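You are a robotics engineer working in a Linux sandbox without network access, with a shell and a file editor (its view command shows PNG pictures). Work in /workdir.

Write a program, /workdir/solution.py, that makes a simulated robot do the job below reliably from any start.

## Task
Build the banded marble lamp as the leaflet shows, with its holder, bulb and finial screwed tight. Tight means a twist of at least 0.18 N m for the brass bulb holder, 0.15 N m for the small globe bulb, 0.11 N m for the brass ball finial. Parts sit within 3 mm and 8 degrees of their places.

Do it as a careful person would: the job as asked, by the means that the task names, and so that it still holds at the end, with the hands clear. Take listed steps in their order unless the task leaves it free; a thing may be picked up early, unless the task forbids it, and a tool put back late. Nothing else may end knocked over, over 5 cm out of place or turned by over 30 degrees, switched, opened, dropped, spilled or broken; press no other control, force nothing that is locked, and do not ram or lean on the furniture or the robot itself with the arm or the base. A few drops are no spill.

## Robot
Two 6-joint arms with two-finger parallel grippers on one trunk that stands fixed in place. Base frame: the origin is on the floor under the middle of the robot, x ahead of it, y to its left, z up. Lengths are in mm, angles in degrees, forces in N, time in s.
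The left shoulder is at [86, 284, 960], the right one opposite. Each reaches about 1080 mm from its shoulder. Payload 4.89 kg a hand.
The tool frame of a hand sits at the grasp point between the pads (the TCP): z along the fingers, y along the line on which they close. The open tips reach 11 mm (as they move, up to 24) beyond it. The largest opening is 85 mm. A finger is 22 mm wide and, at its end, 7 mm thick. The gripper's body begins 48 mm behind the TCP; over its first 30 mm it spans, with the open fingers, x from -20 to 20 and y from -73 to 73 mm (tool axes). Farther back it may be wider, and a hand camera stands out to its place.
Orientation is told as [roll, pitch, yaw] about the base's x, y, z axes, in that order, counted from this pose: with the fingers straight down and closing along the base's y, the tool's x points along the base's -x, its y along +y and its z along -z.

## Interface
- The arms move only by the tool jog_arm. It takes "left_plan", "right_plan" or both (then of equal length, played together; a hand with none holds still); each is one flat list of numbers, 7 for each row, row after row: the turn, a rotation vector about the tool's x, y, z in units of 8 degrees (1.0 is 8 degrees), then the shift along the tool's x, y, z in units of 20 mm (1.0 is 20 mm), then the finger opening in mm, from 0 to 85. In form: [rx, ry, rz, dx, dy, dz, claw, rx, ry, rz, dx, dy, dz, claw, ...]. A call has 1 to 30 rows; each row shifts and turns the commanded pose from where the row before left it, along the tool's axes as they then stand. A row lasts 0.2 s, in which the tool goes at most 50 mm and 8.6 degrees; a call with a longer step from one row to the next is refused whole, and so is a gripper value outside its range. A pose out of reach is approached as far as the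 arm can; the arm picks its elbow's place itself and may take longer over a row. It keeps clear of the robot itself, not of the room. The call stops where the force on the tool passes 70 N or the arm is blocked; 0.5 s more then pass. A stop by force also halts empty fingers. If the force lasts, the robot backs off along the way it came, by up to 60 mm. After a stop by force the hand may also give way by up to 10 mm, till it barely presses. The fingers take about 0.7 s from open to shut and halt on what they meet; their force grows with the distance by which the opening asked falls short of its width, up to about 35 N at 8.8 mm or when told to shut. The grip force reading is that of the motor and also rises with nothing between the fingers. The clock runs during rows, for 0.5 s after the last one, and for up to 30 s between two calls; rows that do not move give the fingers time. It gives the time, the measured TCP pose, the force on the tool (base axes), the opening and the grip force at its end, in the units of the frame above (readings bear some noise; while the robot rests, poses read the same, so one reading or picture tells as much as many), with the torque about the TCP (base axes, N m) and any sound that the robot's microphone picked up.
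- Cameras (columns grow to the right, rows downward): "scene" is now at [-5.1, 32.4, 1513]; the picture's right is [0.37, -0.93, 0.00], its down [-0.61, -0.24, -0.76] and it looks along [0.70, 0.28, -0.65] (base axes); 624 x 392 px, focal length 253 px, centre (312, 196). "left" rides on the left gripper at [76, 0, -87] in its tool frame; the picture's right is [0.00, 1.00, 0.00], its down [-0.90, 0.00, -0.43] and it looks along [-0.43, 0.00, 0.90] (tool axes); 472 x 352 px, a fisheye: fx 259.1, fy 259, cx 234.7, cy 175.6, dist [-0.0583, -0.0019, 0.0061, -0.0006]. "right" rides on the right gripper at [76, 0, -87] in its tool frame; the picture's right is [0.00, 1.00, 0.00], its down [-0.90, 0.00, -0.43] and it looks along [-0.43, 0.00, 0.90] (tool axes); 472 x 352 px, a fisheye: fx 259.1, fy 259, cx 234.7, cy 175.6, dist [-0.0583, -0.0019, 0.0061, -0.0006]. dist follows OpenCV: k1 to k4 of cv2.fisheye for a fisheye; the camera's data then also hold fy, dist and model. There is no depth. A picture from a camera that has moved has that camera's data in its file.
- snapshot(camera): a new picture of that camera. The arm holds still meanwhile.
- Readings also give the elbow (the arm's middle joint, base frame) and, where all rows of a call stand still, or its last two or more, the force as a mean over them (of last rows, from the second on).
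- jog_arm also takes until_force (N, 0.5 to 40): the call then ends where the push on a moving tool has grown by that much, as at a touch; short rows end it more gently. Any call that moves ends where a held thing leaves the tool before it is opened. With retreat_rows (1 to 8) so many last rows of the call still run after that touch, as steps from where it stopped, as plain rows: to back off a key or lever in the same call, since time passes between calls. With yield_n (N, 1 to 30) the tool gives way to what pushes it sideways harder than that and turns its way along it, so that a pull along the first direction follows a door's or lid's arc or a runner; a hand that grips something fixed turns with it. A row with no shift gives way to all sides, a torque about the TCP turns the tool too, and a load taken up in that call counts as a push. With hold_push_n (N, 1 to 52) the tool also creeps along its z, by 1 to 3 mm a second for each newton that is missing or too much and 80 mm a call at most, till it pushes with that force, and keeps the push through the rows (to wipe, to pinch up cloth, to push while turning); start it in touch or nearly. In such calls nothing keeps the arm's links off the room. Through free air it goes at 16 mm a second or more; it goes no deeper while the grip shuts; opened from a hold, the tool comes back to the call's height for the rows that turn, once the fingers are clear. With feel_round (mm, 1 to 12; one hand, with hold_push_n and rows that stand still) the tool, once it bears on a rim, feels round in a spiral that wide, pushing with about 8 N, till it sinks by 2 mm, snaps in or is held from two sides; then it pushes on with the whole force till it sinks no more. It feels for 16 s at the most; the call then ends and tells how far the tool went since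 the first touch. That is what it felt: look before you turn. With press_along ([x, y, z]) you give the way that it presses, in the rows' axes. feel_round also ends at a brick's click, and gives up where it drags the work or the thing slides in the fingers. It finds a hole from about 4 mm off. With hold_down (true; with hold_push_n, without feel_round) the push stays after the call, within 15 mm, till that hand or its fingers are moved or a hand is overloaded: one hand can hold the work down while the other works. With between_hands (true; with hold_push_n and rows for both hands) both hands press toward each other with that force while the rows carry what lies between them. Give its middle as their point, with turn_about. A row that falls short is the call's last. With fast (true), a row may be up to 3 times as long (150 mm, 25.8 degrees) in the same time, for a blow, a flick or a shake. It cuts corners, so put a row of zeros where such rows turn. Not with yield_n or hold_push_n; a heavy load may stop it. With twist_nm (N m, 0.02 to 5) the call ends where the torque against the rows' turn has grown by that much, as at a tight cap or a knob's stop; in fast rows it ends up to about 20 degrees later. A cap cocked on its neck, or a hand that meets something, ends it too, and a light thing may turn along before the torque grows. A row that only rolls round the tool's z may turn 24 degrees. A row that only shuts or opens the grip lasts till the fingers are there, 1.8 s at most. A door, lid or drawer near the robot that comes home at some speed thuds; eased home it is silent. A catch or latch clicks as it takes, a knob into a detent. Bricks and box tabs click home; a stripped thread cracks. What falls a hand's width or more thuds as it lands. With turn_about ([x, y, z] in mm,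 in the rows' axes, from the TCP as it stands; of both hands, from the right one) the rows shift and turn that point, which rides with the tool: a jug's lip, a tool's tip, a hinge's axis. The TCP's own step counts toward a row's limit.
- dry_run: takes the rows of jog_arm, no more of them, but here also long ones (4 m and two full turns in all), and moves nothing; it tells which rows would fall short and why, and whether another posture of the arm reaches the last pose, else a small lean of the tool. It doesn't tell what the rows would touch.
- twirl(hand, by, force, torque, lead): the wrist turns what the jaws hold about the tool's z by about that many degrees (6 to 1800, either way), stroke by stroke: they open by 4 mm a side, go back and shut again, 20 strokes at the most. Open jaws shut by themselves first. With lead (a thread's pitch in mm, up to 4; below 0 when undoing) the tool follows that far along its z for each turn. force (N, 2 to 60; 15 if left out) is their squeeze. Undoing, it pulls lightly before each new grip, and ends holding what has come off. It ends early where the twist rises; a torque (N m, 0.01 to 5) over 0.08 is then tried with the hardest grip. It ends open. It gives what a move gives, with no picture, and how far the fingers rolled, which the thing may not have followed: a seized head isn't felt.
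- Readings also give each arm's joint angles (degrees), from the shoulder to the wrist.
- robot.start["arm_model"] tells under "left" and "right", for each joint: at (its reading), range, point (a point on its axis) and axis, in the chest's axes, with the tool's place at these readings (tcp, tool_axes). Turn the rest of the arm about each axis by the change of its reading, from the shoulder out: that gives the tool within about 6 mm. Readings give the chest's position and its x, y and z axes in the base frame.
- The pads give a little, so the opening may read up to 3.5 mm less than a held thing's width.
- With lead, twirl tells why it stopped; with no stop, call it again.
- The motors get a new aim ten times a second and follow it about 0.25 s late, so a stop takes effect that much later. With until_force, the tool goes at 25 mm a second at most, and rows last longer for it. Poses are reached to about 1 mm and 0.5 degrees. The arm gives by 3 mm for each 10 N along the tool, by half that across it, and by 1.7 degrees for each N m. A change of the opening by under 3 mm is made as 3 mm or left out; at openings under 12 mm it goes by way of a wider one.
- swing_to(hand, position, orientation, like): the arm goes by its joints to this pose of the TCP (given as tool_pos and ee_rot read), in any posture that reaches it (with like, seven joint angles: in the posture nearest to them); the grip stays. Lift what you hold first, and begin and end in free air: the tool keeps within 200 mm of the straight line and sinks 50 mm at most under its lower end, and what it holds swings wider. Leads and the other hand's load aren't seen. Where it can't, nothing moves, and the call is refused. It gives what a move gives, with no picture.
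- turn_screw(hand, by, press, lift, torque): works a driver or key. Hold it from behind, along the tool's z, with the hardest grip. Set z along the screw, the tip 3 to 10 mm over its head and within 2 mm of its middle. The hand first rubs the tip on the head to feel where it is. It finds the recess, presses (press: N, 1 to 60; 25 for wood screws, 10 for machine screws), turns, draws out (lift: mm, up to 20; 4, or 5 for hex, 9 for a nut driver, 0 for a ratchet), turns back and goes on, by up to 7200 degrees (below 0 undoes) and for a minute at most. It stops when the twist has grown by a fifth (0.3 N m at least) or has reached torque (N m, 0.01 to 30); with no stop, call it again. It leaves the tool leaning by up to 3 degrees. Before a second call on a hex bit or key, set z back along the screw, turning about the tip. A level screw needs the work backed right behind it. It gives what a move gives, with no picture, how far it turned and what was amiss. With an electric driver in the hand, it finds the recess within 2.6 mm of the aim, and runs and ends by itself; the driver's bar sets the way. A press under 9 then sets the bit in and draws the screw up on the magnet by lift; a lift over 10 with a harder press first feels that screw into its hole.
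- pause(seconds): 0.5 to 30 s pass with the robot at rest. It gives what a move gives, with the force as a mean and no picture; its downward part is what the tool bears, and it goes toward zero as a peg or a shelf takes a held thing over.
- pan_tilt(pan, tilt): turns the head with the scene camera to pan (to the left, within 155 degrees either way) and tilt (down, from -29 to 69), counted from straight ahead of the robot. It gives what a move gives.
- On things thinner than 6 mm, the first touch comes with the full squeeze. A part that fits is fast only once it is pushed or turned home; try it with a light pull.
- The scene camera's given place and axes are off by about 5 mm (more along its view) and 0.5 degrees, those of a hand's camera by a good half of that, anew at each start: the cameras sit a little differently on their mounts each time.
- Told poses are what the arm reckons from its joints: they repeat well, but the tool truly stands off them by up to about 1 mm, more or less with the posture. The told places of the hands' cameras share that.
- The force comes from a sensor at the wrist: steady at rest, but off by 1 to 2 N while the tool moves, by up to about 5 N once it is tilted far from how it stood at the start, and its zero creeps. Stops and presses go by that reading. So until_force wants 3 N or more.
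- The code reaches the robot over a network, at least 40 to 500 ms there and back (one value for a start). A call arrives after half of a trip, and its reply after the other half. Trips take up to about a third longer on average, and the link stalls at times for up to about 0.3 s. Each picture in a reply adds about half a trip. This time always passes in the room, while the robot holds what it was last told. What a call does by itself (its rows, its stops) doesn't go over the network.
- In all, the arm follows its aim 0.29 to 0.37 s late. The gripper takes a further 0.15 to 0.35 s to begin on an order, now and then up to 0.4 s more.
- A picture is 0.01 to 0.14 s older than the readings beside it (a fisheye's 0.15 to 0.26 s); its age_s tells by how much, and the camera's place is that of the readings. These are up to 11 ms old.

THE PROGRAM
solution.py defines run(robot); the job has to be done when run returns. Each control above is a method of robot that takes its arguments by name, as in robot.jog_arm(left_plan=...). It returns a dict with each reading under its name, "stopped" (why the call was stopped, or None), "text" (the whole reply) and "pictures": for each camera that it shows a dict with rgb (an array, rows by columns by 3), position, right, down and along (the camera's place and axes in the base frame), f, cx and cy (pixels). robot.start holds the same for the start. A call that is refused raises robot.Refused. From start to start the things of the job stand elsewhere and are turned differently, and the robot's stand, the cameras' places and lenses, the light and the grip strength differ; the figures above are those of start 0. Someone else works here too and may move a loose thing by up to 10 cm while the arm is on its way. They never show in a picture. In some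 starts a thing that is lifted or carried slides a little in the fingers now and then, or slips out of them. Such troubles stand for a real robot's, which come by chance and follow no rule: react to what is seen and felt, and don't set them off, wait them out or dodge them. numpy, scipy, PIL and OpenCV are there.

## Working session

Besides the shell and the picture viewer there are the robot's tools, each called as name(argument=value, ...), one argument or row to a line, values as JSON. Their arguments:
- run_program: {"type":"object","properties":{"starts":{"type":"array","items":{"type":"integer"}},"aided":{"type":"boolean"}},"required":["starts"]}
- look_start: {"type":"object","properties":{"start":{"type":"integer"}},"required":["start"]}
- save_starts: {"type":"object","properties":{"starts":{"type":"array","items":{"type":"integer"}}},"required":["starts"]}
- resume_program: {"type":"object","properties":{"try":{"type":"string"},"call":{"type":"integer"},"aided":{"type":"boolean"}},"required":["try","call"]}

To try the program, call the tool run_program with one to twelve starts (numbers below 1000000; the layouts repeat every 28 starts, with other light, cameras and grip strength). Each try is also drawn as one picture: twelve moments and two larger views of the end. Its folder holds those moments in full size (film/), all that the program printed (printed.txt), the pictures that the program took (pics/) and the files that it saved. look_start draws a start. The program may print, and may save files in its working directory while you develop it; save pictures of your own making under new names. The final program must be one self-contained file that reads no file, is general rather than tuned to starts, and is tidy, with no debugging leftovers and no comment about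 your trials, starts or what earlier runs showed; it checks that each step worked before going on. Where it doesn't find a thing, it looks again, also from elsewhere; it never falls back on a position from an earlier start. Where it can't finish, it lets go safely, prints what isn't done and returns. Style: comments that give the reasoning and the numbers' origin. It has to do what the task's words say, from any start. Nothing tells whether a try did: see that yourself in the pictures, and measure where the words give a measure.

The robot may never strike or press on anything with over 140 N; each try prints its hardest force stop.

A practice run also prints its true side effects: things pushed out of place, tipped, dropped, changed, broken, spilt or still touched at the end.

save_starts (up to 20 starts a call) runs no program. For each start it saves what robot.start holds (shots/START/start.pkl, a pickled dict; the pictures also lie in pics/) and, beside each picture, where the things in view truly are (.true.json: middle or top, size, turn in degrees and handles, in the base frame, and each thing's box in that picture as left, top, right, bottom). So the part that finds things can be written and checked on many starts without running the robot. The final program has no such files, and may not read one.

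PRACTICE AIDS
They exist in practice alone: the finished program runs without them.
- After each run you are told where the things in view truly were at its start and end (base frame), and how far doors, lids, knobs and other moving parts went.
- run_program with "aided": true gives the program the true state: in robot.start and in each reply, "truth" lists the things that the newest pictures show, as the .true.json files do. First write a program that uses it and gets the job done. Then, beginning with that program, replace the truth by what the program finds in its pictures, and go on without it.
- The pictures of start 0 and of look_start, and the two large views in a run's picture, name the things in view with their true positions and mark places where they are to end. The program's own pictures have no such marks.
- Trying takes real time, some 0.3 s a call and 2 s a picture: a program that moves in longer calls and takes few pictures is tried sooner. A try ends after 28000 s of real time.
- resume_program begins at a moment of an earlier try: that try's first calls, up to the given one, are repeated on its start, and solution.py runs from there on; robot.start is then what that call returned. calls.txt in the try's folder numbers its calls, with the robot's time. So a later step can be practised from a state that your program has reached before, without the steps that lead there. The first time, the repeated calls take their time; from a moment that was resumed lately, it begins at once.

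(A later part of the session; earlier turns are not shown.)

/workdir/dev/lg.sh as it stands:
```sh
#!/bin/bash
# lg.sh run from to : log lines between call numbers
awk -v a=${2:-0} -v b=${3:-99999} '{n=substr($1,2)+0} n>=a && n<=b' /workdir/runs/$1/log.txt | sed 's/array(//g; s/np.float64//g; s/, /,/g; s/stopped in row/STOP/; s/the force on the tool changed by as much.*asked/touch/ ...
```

```bash
cd /workdir/dev; ./lg.sh 010_start12 29 70 210 | cut -c1-200; python3 lk.py 010_start12 39 43 46 54 -k 2 -c 2
```

```text
[29 92s]     jog_a r 18  [499.9,-501.0,1100.2] [0.0,-0.1,0.1] F [0.5,-0.3,0.5] T [0.04,0.08,0.01] w 85.1  
[30 100s]     jog_a l 30  [798.5,192.3,987.2] [18.0,18.9,-114.8] F [-0.7,0.4,0.0] T [-0.08,-0.1,-0.06] w 26.4  
[31 102s]     jog_a l 11  [948.5,39.2,930.1] [-0.1,38.7,-175.0] F [-1.1,0.7,-0.5] T [-0.08,-0.2,-0.09] w 26.4  
[32 102s]     look
[32 102s]   confirm foot 1 moved [0.4 0.2 0. ] [ 0.  -0.   0.1] sup 0.88 err [0.8 0.6 0.6] tilt 0/0 yaw -0.2 
[33 104s]     jog_a l 3  [948.3,39.2,904.3] [-0.1,38.7,-175.5] F [-1.1,1.0,-0.1] T [-0.11,-0.18,-0.09] w 26.4  
[34 106s]     jog_a l 6 {'until_force': 5.0} [948.9,38.9,875.8] [-0.1,38.7,-175.0] F [-0.8,0.8,-0.5] T [-0.09,-0.17,-0.08] w 26.4  
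[35 108s]     jog_a l 3  [948.8,38.5,875.9] [-0.1,38.7,-175.0] F [-0.8,0.5,-0.4] T [-0.13,-0.02,-0.08] w 12.0  
[36 109s]     jog_a l 5 {'until_force': 25} [949.1,38.8,897.1] [-0.1,38.5,-175.0] F [-1.0,0.3,-9.6] T [-0.04,-0.16,-0.06] w 12.0  
[37 111s]     jog_a l 4  [949.2,38.6,929.9] [-0.1,38.5,-175.0] F [-0.8,0.4,-9.5] T [-0.06,-0.1,-0.07] w 12.0  
[37 111s] PUT [718.  48. 740.] [0. 0. 1.]
[38 114s]     jog_a l 14  [709.3,48.7,930.8] [0.1,38.5,179.8] F [-1.1,0.4,-9.3] T [-0.03,-0.13,-0.05] w 12.0  
[39 114s]     look
[39 114s]   held moved [ 0.1 -0.   2.1] [-0.1  0.3 -0.1] sup 0.82 0.88 err [ 1.1 -0.4  2.6] tilt 0/0 yaw -0.3
[40 116s]     jog_a l 5  [709.2,48.2,886.4] [0.0,38.9,-179.7] F [-1.4,0.8,-9.4] T [-0.09,-0.17,-0.09] w 12.0  
[41 118s]     jog_a l 7 {'until_force': 5.0} [709.1,48.1,876.1] [0.0,39.1,-179.7] F [0.8,0.8,-6.7] T [-0.08,-0.27,-0.06] w 12.0 STOP 6 (left hand): touch
[42 120s]     jog_a l 3  [709.5,48.2,875.9] [0.0,39.0,179.8] F [-1.3,0.6,-0.5] T [-0.09,-0.23,-0.07] w 25.6  
[43 122s]     jog_a l 6  [708.7,48.0,931.2] [0.0,39.0,179.8] F [-1.2,0.8,-0.8] T [-0.1,-0.25,-0.12] w 25.6  
[44 122s]     look
[44 122s]   confirm foot 1 moved [ 0.6 -0.1  0. ] [ 0.  -0.   0.6] sup 0.83 err [ 1.6 -0.1  0.5] tilt 0/0 yaw 0.6 
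[44 122s] CKPT 1 short block cpu 23
[44 122s] PICK short block left lean 4 w 50.0 [847.6 109.9 756. ]
[45 129s]     jog_a l 30  [770.4,78.9,966.5] [7.3,-21.5,-70.8] F [-0.8,-0.1,-0.2] T [-0.04,-0.14,0.02] w 64.8  
[46 136s]     jog_a l 30  [837.2,113.6,966.3] [-22.5,41.0,56.2] F [-0.8,-0.3,-0.8] T [-0.07,-0.1,0.07] w 64.8  
[47 140s]     jog_a l 15  [848.2,119.3,828.4] [-0.1,51.3,87.9] F [-0.7,-0.3,-0.9] T [-0.09,-0.1,0.06] w 64.8  
[48 140s]     look
[48 140s]   confirm short block 1 moved [ 0.6 -0.5  0. ] [-0.  -0.  -0.1] sup 0.77 err [ 0.2 -0.5 -0. ] tilt 0/0 yaw -0.3 
[49 141s]     jog_a l 3  [848.2,118.5,800.7] [-0.1,51.3,87.9] F [-0.6,-0.4,-0.8] T [-0.05,-0.09,0.06] w 64.8  
[50 143s]     jog_a l 6 {'until_force': 5.0} [848.6,119.1,773.3] [0.7,51.4,88.0] F [-0.9,-0.3,-0.7] T [-0.07,-0.11,0.09] w 64.8  
[51 145s]     jog_a l 3  [848.6,119.2,773.3] [0.6,51.7,88.0] F [-1.2,-0.2,-0.9] T [-0.09,-0.12,0.08] w 49.6  
[52 147s]     jog_a l 5 {'until_force': 25} [849.0,119.0,794.9] [0.6,51.6,88.0] F [-0.9,-0.1,-3.4] T [-0.16,-0.1,0.08] w 49.6  
[53 148s]     jog_a l 4  [848.7,118.5,828.0] [0.6,51.7,88.0] F [-0.9,-0.3,-2.9] T [-0.09,-0.11,0.07] w 49.6  
[53 148s] MATE short block
[54 152s]     jog_a l 17  [717.9,107.4,954.2] [-0.6,51.5,90.1] F [-0.8,-0.6,-2.6] T [-0.02,-0.13,0.09] w 49.6  
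[55 152s]     look
[55 152s]   held moved [-0.1  0.2  0.1] [0.5 0.  0.1] sup 0.71 0.73 err [-0.  -0.1 -0. ] tilt 1/1 yaw -0.4
[55 152s]   confirm foot 1 moved [-0.6 -2.5  0. ] [-0.   0.  -0.3] sup 0.75 err [ 1.  -2.6  0.5] tilt 0/0 yaw 0.2 
[56 154s]     jog_a l 5  [718.0,55.3,953.6] [0.3,51.9,90.1] F [-1.0,-0.3,-2.8] T [-0.09,-0.12,0.09] w 49.6  
[57 156s]     jog_a l 2  [717.9,55.2,944.0] [0.3,51.8,90.7] F [-0.9,-0.6,-2.9] T [-0.06,-0.12,0.1] w 49.6  
[58 157s]     jog_a l 2  [718.4,55.0,940.5] [-0.5,51.7,89.5] F [-0.9,-0.1,-2.4] T [-0.06,-0.12,0.11] w 49.6  
[59 158s]     jog_a l 30 {'until_force': 5.0} [718.2,54.5,936.1] [-0.5,51.7,89.5] F [-0.6,-0.4,-0.4] T [-0.08,-0.1,0.1] w 49.6 STOP 3 (left hand): touch
[60 162s]     jog_a l 3 {'hold_push_n': 8.0,'feel_round': 3,'press_along': [-0.78,0.01,0.62]} [719.1,55.8,923.0] [0.9,51.8,90.5] F [-1.1,0.4,-0.9] T [-0.06,-0.08,0.09] w 49.6 STOP 3 (left hand): it sa
[61 164s]     jog_a l 27 {'until_force': 5.0} [718.8,56.0,922.7] [1.0,51.7,90.6] F [-2.0,0.5,-0.9] T [-0.04,-0.08,0.08] w 49.6 STOP 2 (left hand): touch
[62 173s]     jog_a l 3 {'hold_push_n': 8.0,'feel_round': 3,'press_along': [-0.78,-0.01,0.62]} [717.9,57.3,842.9] [-0.3,52.5,90.0] F [-0.8,0.9,-3.0] T [-0.04,-0.09,0.07] w 49.6  {'the left tool went s
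[63 175s]     jog_a l 11 {'until_force': 5.0} [717.6,57.1,824.4] [-1.0,52.4,89.4] F [-1.0,-0.1,-2.9] T [-0.11,-0.11,0.08] w 49.6 STOP 6 (left hand): touch
[64 196s]     jog_a l 3 {'hold_push_n': 8.0,'feel_round': 3,'press_along': [-0.79,0.01,0.61]} [715.2,59.4,800.0] [-0.4,53.2,92.9] F [-4.0,-0.7,6.0] T [-0.13,-0.12,-0.07] w 49.3  {'the left tool went s
[65 197s]     jog_a l 3 {'until_force': 5.0} [715.2,59.5,800.0] [-0.4,53.3,92.9] F [-0.7,-0.9,-0.7] T [-0.11,-0.13,0.13] w 49.3 STOP 2 (left hand): touch
[66 202s]     jog_a l 3 {'hold_push_n': 8.0,'feel_round': 3,'press_along': [-0.8,0.0,0.6]} [712.6,60.1,800.2] [-0.5,53.1,92.5] F [-0.7,-0.5,-1.8] T [-0.11,-0.08,0.06] w 49.3 STOP 3 (left hand): it san
[66 202s] TROUBLE the short block does not go on
[66 202s] CKPT 1  cpu 24
[66 202s] Traceback (most recent call last):Traceback (most recent call last):
  File "/workdir/dev/lk.py", line 20, in <module>
    L=LL[int(x)];v=view_of(L);TH=things_of(L);b=None
      ~~^^^^^^^^
KeyError: 43
```

```bash
cd /workdir/dev; python3 lk.py 010_start12 32 39 48 55 -k 2 -c 2
```

```text
(no output)
```

View /tmp/m.png

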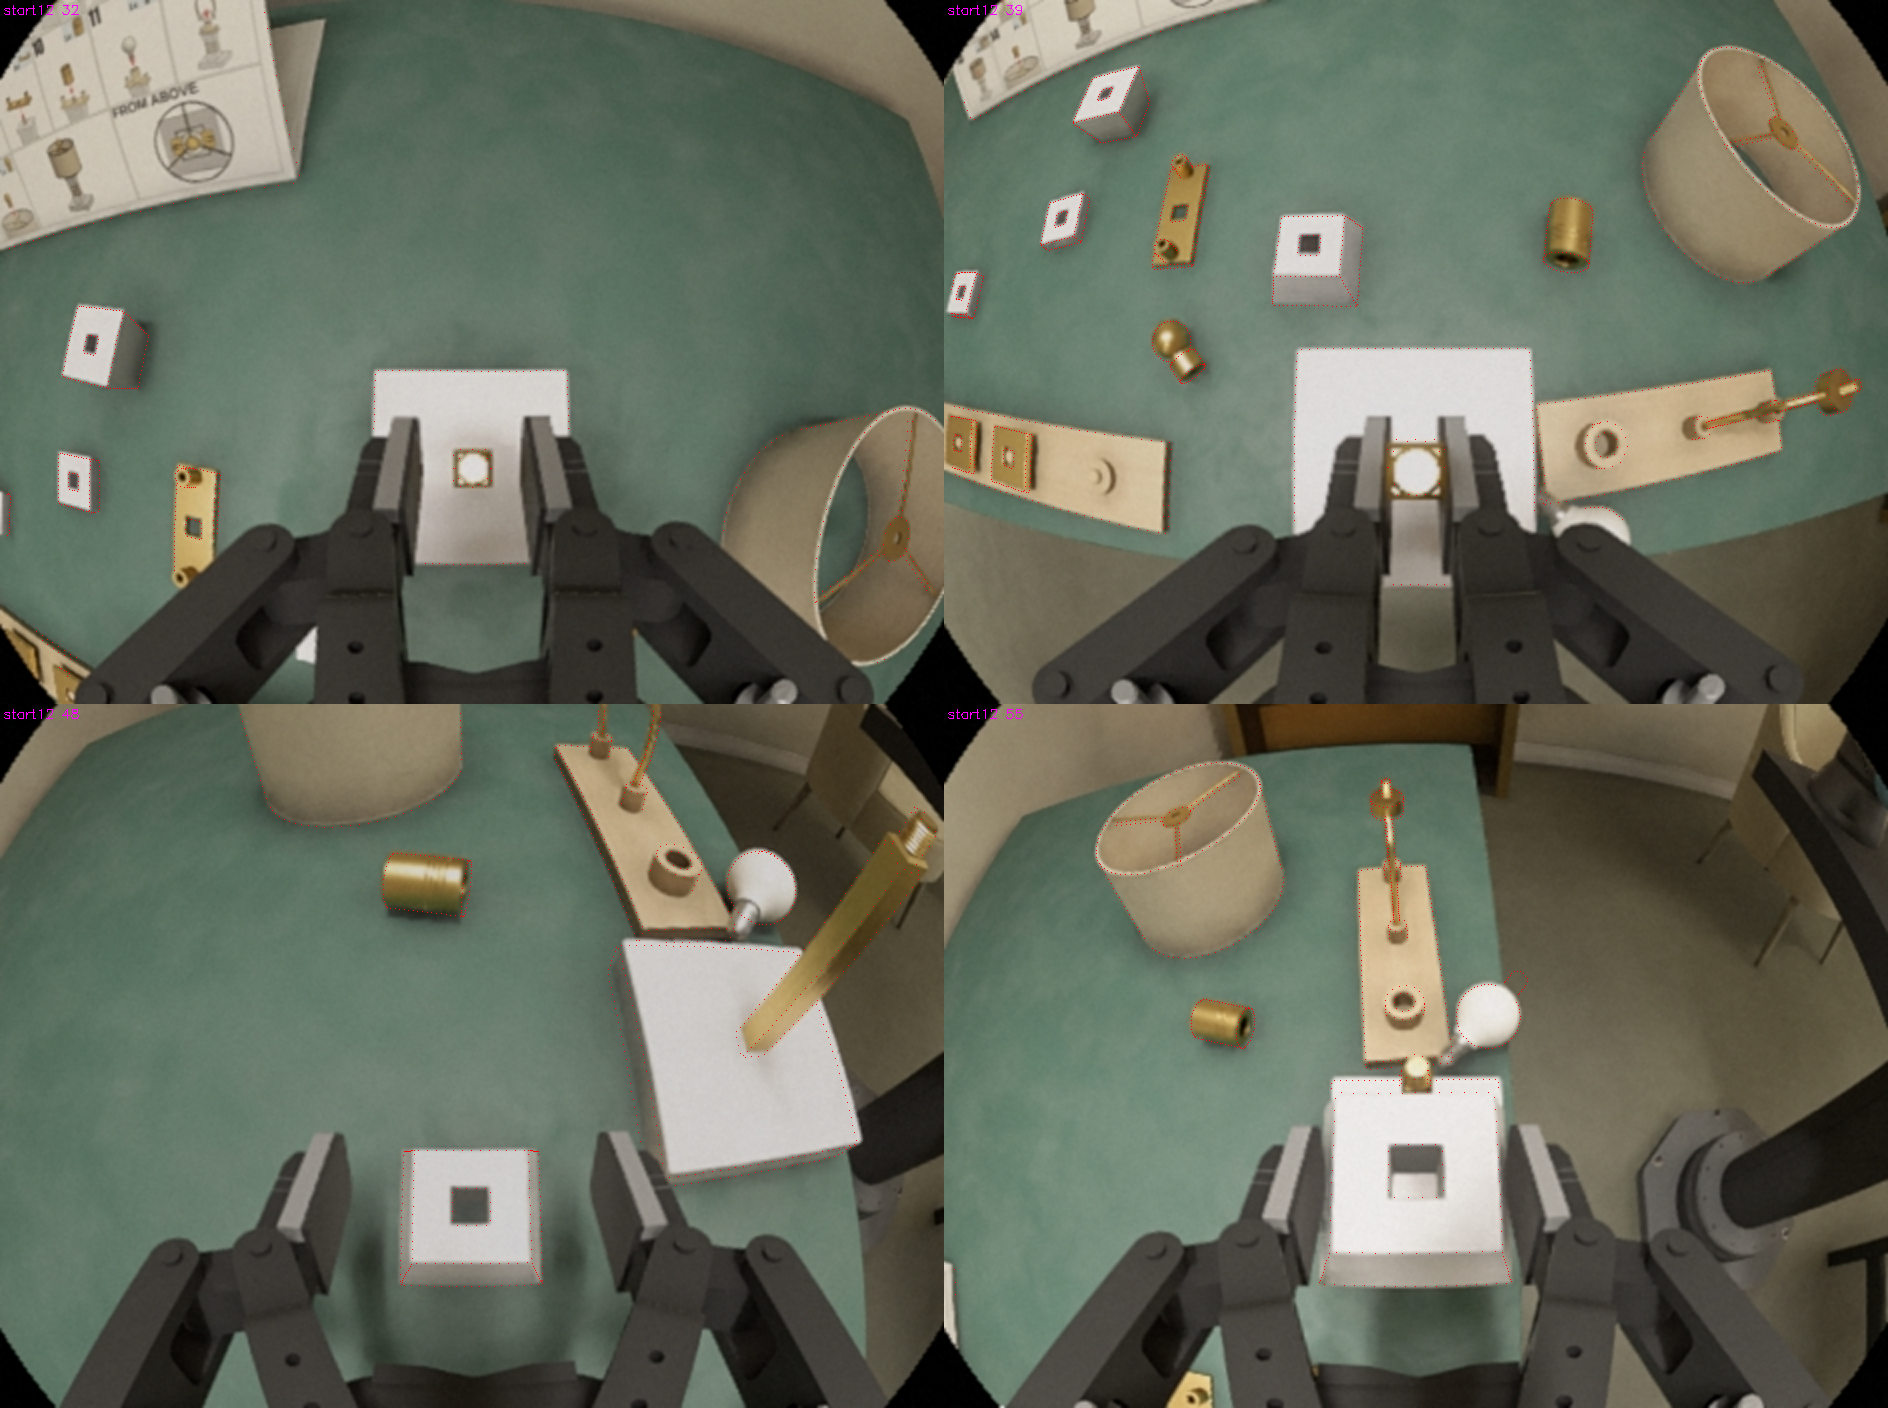

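```bash
cd /workdir; wc -l src/*; cat src/00* src/10_geom.py src/20_parts.py 2>/dev/null
```

```text
  231 src/10_geom.py
   67 src/20_parts.py
  309 src/30_cam.py
  269 src/40_find.py
  223 src/50_reach.py
   96 src/60_arm.py
  244 src/70_plan.py
  152 src/80_shop.py
  252 src/90_job.py
 1843 total
import functools
import itertools

import cv2
import numpy as np
from scipy.spatial import ConvexHull
from scipy.spatial.distance import cdist
from scipy.spatial.transform import Rotation

cv2.setNumThreads(1)

# ======================================================================================
# Geometry. Lengths are in mm, angles in degrees, poses are 4 x 4 matrices.
# ======================================================================================

X, Y, UP = np.eye(3)
TABLE = 740.0  # height of the bench top above the floor


def unit(v):
    v = np.asarray(v, float)
    return v / (np.sqrt((v * v).sum(-1, keepdims=True)) + 1e-12)


def cross(a, b):
    """Cross product along the last axis, without np.cross's overhead."""
    return a[..., [1, 2, 0]] * b[..., [2, 0, 1]] - a[..., [2, 0, 1]] * b[..., [1, 2, 0]]


def turn(axis, degrees):
    return cv2.Rodrigues(np.radians(degrees) * np.asarray(axis, float))[0]


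def turn_vector(R):
    return Rotation.from_matrix(R).as_rotvec(degrees=True)


def angle(a, b):
    return np.degrees(np.arccos(np.clip(unit(a) @ unit(b), -1, 1)))


def heading(degrees):
    return np.array([np.cos(np.radians(degrees)), np.sin(np.radians(degrees)), 0.0])


def bearing(v):
    return np.degrees(np.arctan2(v[1], v[0]))


def pose(p=(0, 0, 0), R=np.eye(3)):
    T = np.eye(4)
    T[:3, :3], T[:3, 3] = R, p
    return T


def inverse(T):
    return pose(-T[:3, :3].T @ T[:3, 3], T[:3, :3].T)


def place(T, points):
    return np.asarray(points, float) @ T[:3, :3].T + T[:3, 3]


def shifted(T, by):
    return pose(T[:3, 3] + by, T[:3, :3])


def turned(T, R, about):
    """T turned by R (base axes) about a point."""
    return pose(about + R @ (T[:3, 3] - about), R @ T[:3, :3])


def align(a, b):
    """The least rotation that takes direction a to direction b."""
    axis = cross(unit(a), unit(b))
    return turn(unit(axis) if axis @ axis > 1e-12 else X, angle(a, b))


def line(a, b, spacing, ends=False):
    """Evenly spaced points on a segment, with or without its ends."""
    a, b = np.asarray(a, float), np.asarray(b, float)
    n = max(1, int(round(np.linalg.norm(b - a) / spacing)))
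    t = np.linspace(0, 1, n + 1) if ends else (np.arange(n) + 0.5) / n
    return a + t[:, None] * (b - a)


def circle(n):
    a = (np.arange(n) + 0.5) * 2 * np.pi / n
    return np.column_stack([np.cos(a), np.sin(a), np.zeros(n)])


class Solid:
    """A convex body, kept as the planes that bound it."""

    def __init__(self, corners):
        self.corners = np.asarray(corners, float)
        self.planes = np.unique(ConvexHull(self.corners).equations.round(4), axis=0)
        self.middle = (self.corners.min(0) + self.corners.max(0)) / 2
        self.radius = np.linalg.norm(self.corners - self.middle, axis=1).max()

    def distance(self, points):
        """Signed distance; a little too small beyond edges, which errs on the safe side."""
        return (self.planes[:, :3] @ points.T + self.planes[:, 3:]).max(0)

    def hides(self, points, eye, grow):
        """Which of the sight lines from the points to the eye pass through the body."""
        at_point = self.planes[:, :3] @ points.T + (self.planes[:, 3:] - grow)
        at_eye = self.planes[:, :3] @ eye + (self.planes[:, 3] - grow)
        t = at_point / (at_point - at_eye[:, None] + 1e-9)
        facing = at_eye > 0
        # A line is inside after crossing the last plane turned from the eye, till it crosses one facing it.
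        enter = np.where(at_point[~facing] > 0, t[~facing], 0).max(0, initial=0)
        leave = np.where(at_point[facing] > 0, -1, t[facing]).min(0, initial=1)
        return enter < leave


class Shape:
    """A thing as a union of convex solids, with the contours that a camera sees of it."""

    def __init__(self, spacing):
        self.spacing = spacing  # between contour samples
        self.solids, self.opaque, self.skin = [], [], []
        self.creases, self.tubes, self.balls = [], [], []

    def solid(self, corners, skin, opaque=True):
        self.solids.append(Solid(corners))
        if opaque:
            self.opaque.append(self.solids[-1])
        self.skin.append(skin)
        return self

    def crease(self, a, b, normal, other_normal):
        tangent = unit(np.subtract(b, a))
        self.creases += [np.r_[p, tangent, normal, other_normal] for p in line(a, b, self.spacing)]

    def ring(self, radius, z, face, at=(0, 0), rim=True):
        """A circle on a face that looks up (face = 1) or down (-1); a rim is seen from the side too."""
        for d in circle(max(10, int(2 * np.pi * radius / self.spacing))):
            self.creases.append(np.r_[np.r_[at, z] + radius * d, cross(UP, d), face * UP, d if rim else face * UP - 0.01 * d])
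        return self

    def block(self, low, high, z0, z1, at=(0, 0), hole=0.0):
        """A box or a tapered block: low and high are its (x, y) sizes at z0 and z1."""
        signs = np.array([[1, 1], [-1, 1], [-1, -1], [1, -1]]) / 2
        lower = np.column_stack([signs * low + at, np.full(4, z0)])
        upper = np.column_stack([signs * high + at, np.full(4, z1)])
        sides = [unit(cross(lower[(i + 1) % 4] - lower[i], upper[i] - lower[i])) for i in range(4)]
        skin = []
        for i in range(4):
            j = (i + 1) % 4
            for a, b, n, m in ((lower[i], lower[j], -UP, sides[i]), (upper[i], upper[j], UP, sides[i]),
                               (lower[i], upper[i], sides[i], sides[i - 1])):
                self.crease(a, b, n, m)
                skin.append(line(a, b, max(8.0, self.spacing), ends=True))
            for z, face in ((z0, -UP), (z1, UP)) if hole else ():
                self.crease(np.r_[signs[i] * hole, z], np.r_[signs[j] * hole, z], face, face - 0.01 * sides[i])
        return self.solid(np.vstack([lower, upper]), np.vstack(skin))

    def cylinder(self, radius, z0, z1, at=(0, 0), ends=(-1, 1), opaque=True, top_radius=None):
        radii = (radius, radius if top_radius is None else top_radius)
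        a, b = np.r_[at, z0], np.r_[at, z1]
        for face in ends:
            self.ring(radii[face > 0], z1 if face > 0 else z0, face, at)
        self.tubes += [np.r_[p, UP, np.interp(p[2], (z0, z1), radii), side] for p in line(a, b, self.spacing) for side in (-1, 1)]
        rim = circle(max(8, int(radius * 0.6)))
        skin = [line(a + radii[0] * d, b + radii[1] * d, 12.0, ends=True) for d in rim]
        return self.solid(np.vstack([a + radii[0] * circle(16), b + radii[1] * circle(16)]), np.vstack(skin), opaque)

    def wire(self, points, radius):
        for a, b in zip(np.array(points[:-1], float), np.array(points[1:], float)):
            self.tubes += [np.r_[p, unit(b - a), radius, side] for p in line(a, b, self.spacing) for side in (-1, 1)]
            section = radius * circle(6) @ align(UP, (b - a) * np.sign(b[2] - a[2] + 1e-9)).T
            self.solid(np.vstack([a + section, b + section]), line(a, b, 6.0, ends=True))
        return self

    def ball(self, radius, z):
        self.balls += [np.r_[0, 0, z, radius, d[:2]] for d in circle(int(2 * np.pi * radius / self.spacing))]
        levels = np.radians([-85, -60, -30, 0, 30, 60, 85])
        corners = np.vstack([radius * np.cos(e) * circle(12) + (z + radius * np.sin(e)) * UP for e in levels])
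        return self.solid(corners, corners[::2])

    def done(self):
        self.skin = np.unique(np.vstack(self.skin).round(2), axis=0)
        self.creases = np.array(self.creases).reshape(-1, 12)
        self.tubes = np.array(self.tubes).reshape(-1, 8)
        self.balls = np.array(self.balls).reshape(-1, 6)
        self.corners = np.vstack([s.corners for s in self.solids])
        self.middle = (self.corners.min(0) + self.corners.max(0)) / 2
        self.radius = np.linalg.norm(self.corners - self.middle, axis=1).max()
        # Points a few millimetres under the surface: no bench can show where they are.
        half = np.ptp(self.corners, axis=0) / 2
        core = self.middle + (self.skin - self.middle) * np.maximum(1 - 5 / half, 0.3)
        core = core[self.distance(core) < -1]
        self.core = core[np.random.default_rng(0).permutation(len(core))[:30]]
        return self

    def distance(self, points):
        return np.min([s.distance(points) for s in self.solids], axis=0)

    def contours(self, eye):
        """Samples of the contour seen from a point, with tangents that have the thing on their right."""
        c = self.creases
        sight = eye - c[:, :3]
        first, second = (sight * c[:, 6:9]).sum(1), (sight * c[:, 9:]).sum(1)
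        # A face at under 6 degrees of grazing shows no edge of its own.
        facing = np.maximum(first, second) > 0.1 * np.linalg.norm(sight, axis=1)
        nearer = np.where((first > second)[:, None], c[:, 6:9], c[:, 9:])
        outward = c[:, 6:9] + c[:, 9:]
        found = [(c[:, :3], c[:, 3:6], outward - (outward * nearer).sum(1, keepdims=True) * nearer, facing)]
        if len(self.tubes):
            t = self.tubes
            sight = eye - t[:, :3]
            across = sight - (sight * t[:, 3:6]).sum(1, keepdims=True) * t[:, 3:6]
            away = np.linalg.norm(across, axis=1, keepdims=True) + 1e-6
            s = np.minimum(t[:, 6:7] / away, 1)
            outward = (s * across + np.sqrt(1 - s * s) * t[:, 7:] * cross(t[:, 3:6], across)) / away
            found.append((t[:, :3] + t[:, 6:7] * outward, t[:, 3:6], outward, away[:, 0] > t[:, 6] + 0.15 * np.linalg.norm(sight, axis=1)))
        if len(self.balls):
            b = self.balls
            away = np.linalg.norm(eye - b[:, :3], axis=1, keepdims=True)
            sight = (eye - b[:, :3]) / away
            first = unit(cross(sight, np.array([0.01, 0.02, 1.0])))
            outward = b[:, 4:5] * first + b[:, 5:6] * cross(sight, first)
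            s = np.minimum(b[:, 3:4] / away, 1)
            points = b[:, :3] + b[:, 3:4] * (s * sight + np.sqrt(1 - s * s) * outward)
            found.append((points, cross(sight, outward), outward, np.ones(len(b), bool)))
        points, tangents, outward, keep = map(np.concatenate, zip(*found))
        sense = np.where((cross(eye - points, tangents) * outward).sum(1) > 0, 1, -1)
        return points[keep], (tangents * sense[:, None])[keep]


# ======================================================================================
# The kit. Sizes are measured on the parts; each frame has z up as the part is fitted
# and its origin in the middle of its underside.
# ======================================================================================

HOLE = 13.0  # the square hole in the blocks, bands and saddle
SLAB, SHOULDER, ROD_TOP = 22.0, 146.0, 163.0  # the foot: top of its slab, square rod, threaded tip
SLEEVE_X, SADDLE_PLATE, SLEEVE_TOP = 35.0, 6.0, 24.0
HARP_WIRE = [(35, 0), (35, 18), (42, 48), (42, 74), (35, 96), (21, 107), (8, 110)]
HARP_HUB, HARP_TOP = (103.0, 115.0), 130.0
SHADE_RADIUS, SHADE_HEIGHT, WASHER = 75.0, 108.0, (99.0, 102.0)
BOARD, PEG_SEAT = 8.0, 18.0
GLOBE, KNOB = 49.5, 26.5  # centres of the bulb's globe and the finial's ball
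CUP_X, SOCKET_X, STAND_SEAT = -60.0, 45.0, 12.0  # on the stand


def make_shapes():
    saddle = Shape(3).block((82, 32), (82, 32), 0, SADDLE_PLATE, hole=HOLE)
    harp = Shape(3).cylinder(11, *HARP_HUB).cylinder(3, HARP_HUB[1], HARP_TOP, ends=(1,))
    stand = Shape(5).block((190, 60), (190, 60), 0, STAND_SEAT).cylinder(13.5, STAND_SEAT, 30, (CUP_X, 0), ends=(1,))
    for side in (-1, 1):
        saddle.cylinder(6, SADDLE_PLATE, SLEEVE_TOP, (side * SLEEVE_X, 0), ends=(1,))
        harp.wire([(side * x, 0, z) for x, z in HARP_WIRE], 2.0)
        stand.cylinder(7, STAND_SEAT, 30, (SOCKET_X + side * SLEEVE_X, 0), ends=(1,))
    shade = Shape(6).cylinder(SHADE_RADIUS, 0, SHADE_HEIGHT, opaque=False).cylinder(13, *WASHER, ends=(1,))
    for k in range(3):
        shade.wire([r * heading(120 * k) + 100.5 * UP for r in (14, 72)], 1.5)
    # The leaflet is an A3 card that leans back by 25 degrees on a prop; its face looks along -x.
    leaflet, face = Shape(12), np.array([(125, -210, 269), (0, -210, 0), (0, 210, 0), (125, 210, 269)], float)
    for a, b in zip(face, face[1:]):
        leaflet.crease(a, b, unit([-269, 0, 125]), unit([-269, 0, 125]))
    leaflet.solid(np.vstack([face, face[1:3] + 200 * X]), np.vstack([line(face[i - 1], face[i], 15) for i in range(4)]))
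    foot = Shape(4).block((110, 110), (110, 110), 0, SLAB).block((12, 12), (12, 12), SLAB, SHOULDER)
    bulb = Shape(2.5).cylinder(7, 0, 18, ends=(-1,)).cylinder(7.5, 18, 26, ends=(), top_radius=10.5)
    shapes = {
        'foot': foot.cylinder(5, SHOULDER, ROD_TOP, ends=(1,)),
        'short block': Shape(3).block((56, 56), (40, 40), 0, 32, hole=HOLE),
        'band': Shape(3).block((43, 43), (43, 43), 0, 6, hole=HOLE),
        'thin block': Shape(3).block((40, 40), (40, 40), 0, 12, hole=HOLE),
        'tall block': Shape(3).block((40, 40), (52, 52), 0, 44, hole=HOLE),
        'saddle': saddle,
        'holder': Shape(2.5).cylinder(15, 0, 40),
        'bulb': bulb.cylinder(10.5, 26, 35, ends=(), top_radius=18).ball(22.4, GLOBE),
        'finial': Shape(2).cylinder(10, 0, 12).ball(13.3, KNOB),
        'harp': harp,
        'shade': shade,
        'leaflet': leaflet,
        'peg board': Shape(8).block((330, 60), (330, 60), 0, BOARD),
        'stand': stand.ring(7.3, 30, 1, (CUP_X, 0), rim=False),
    }
    return {name: shape.done() for name, shape in shapes.items()}


SHAPES = make_shapes()


class Thing:
    def __init__(self, kind, T, level=True):
        self.kind, self.T, self.shape = kind, T, SHAPES[kind]
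        self.level = level  # it lies flat on a known height, so only x, y and yaw are open
        self.score, self.inspected = 0.0, False

    @property
    def middle(self):
        return place(self.T, self.shape.middle)
```

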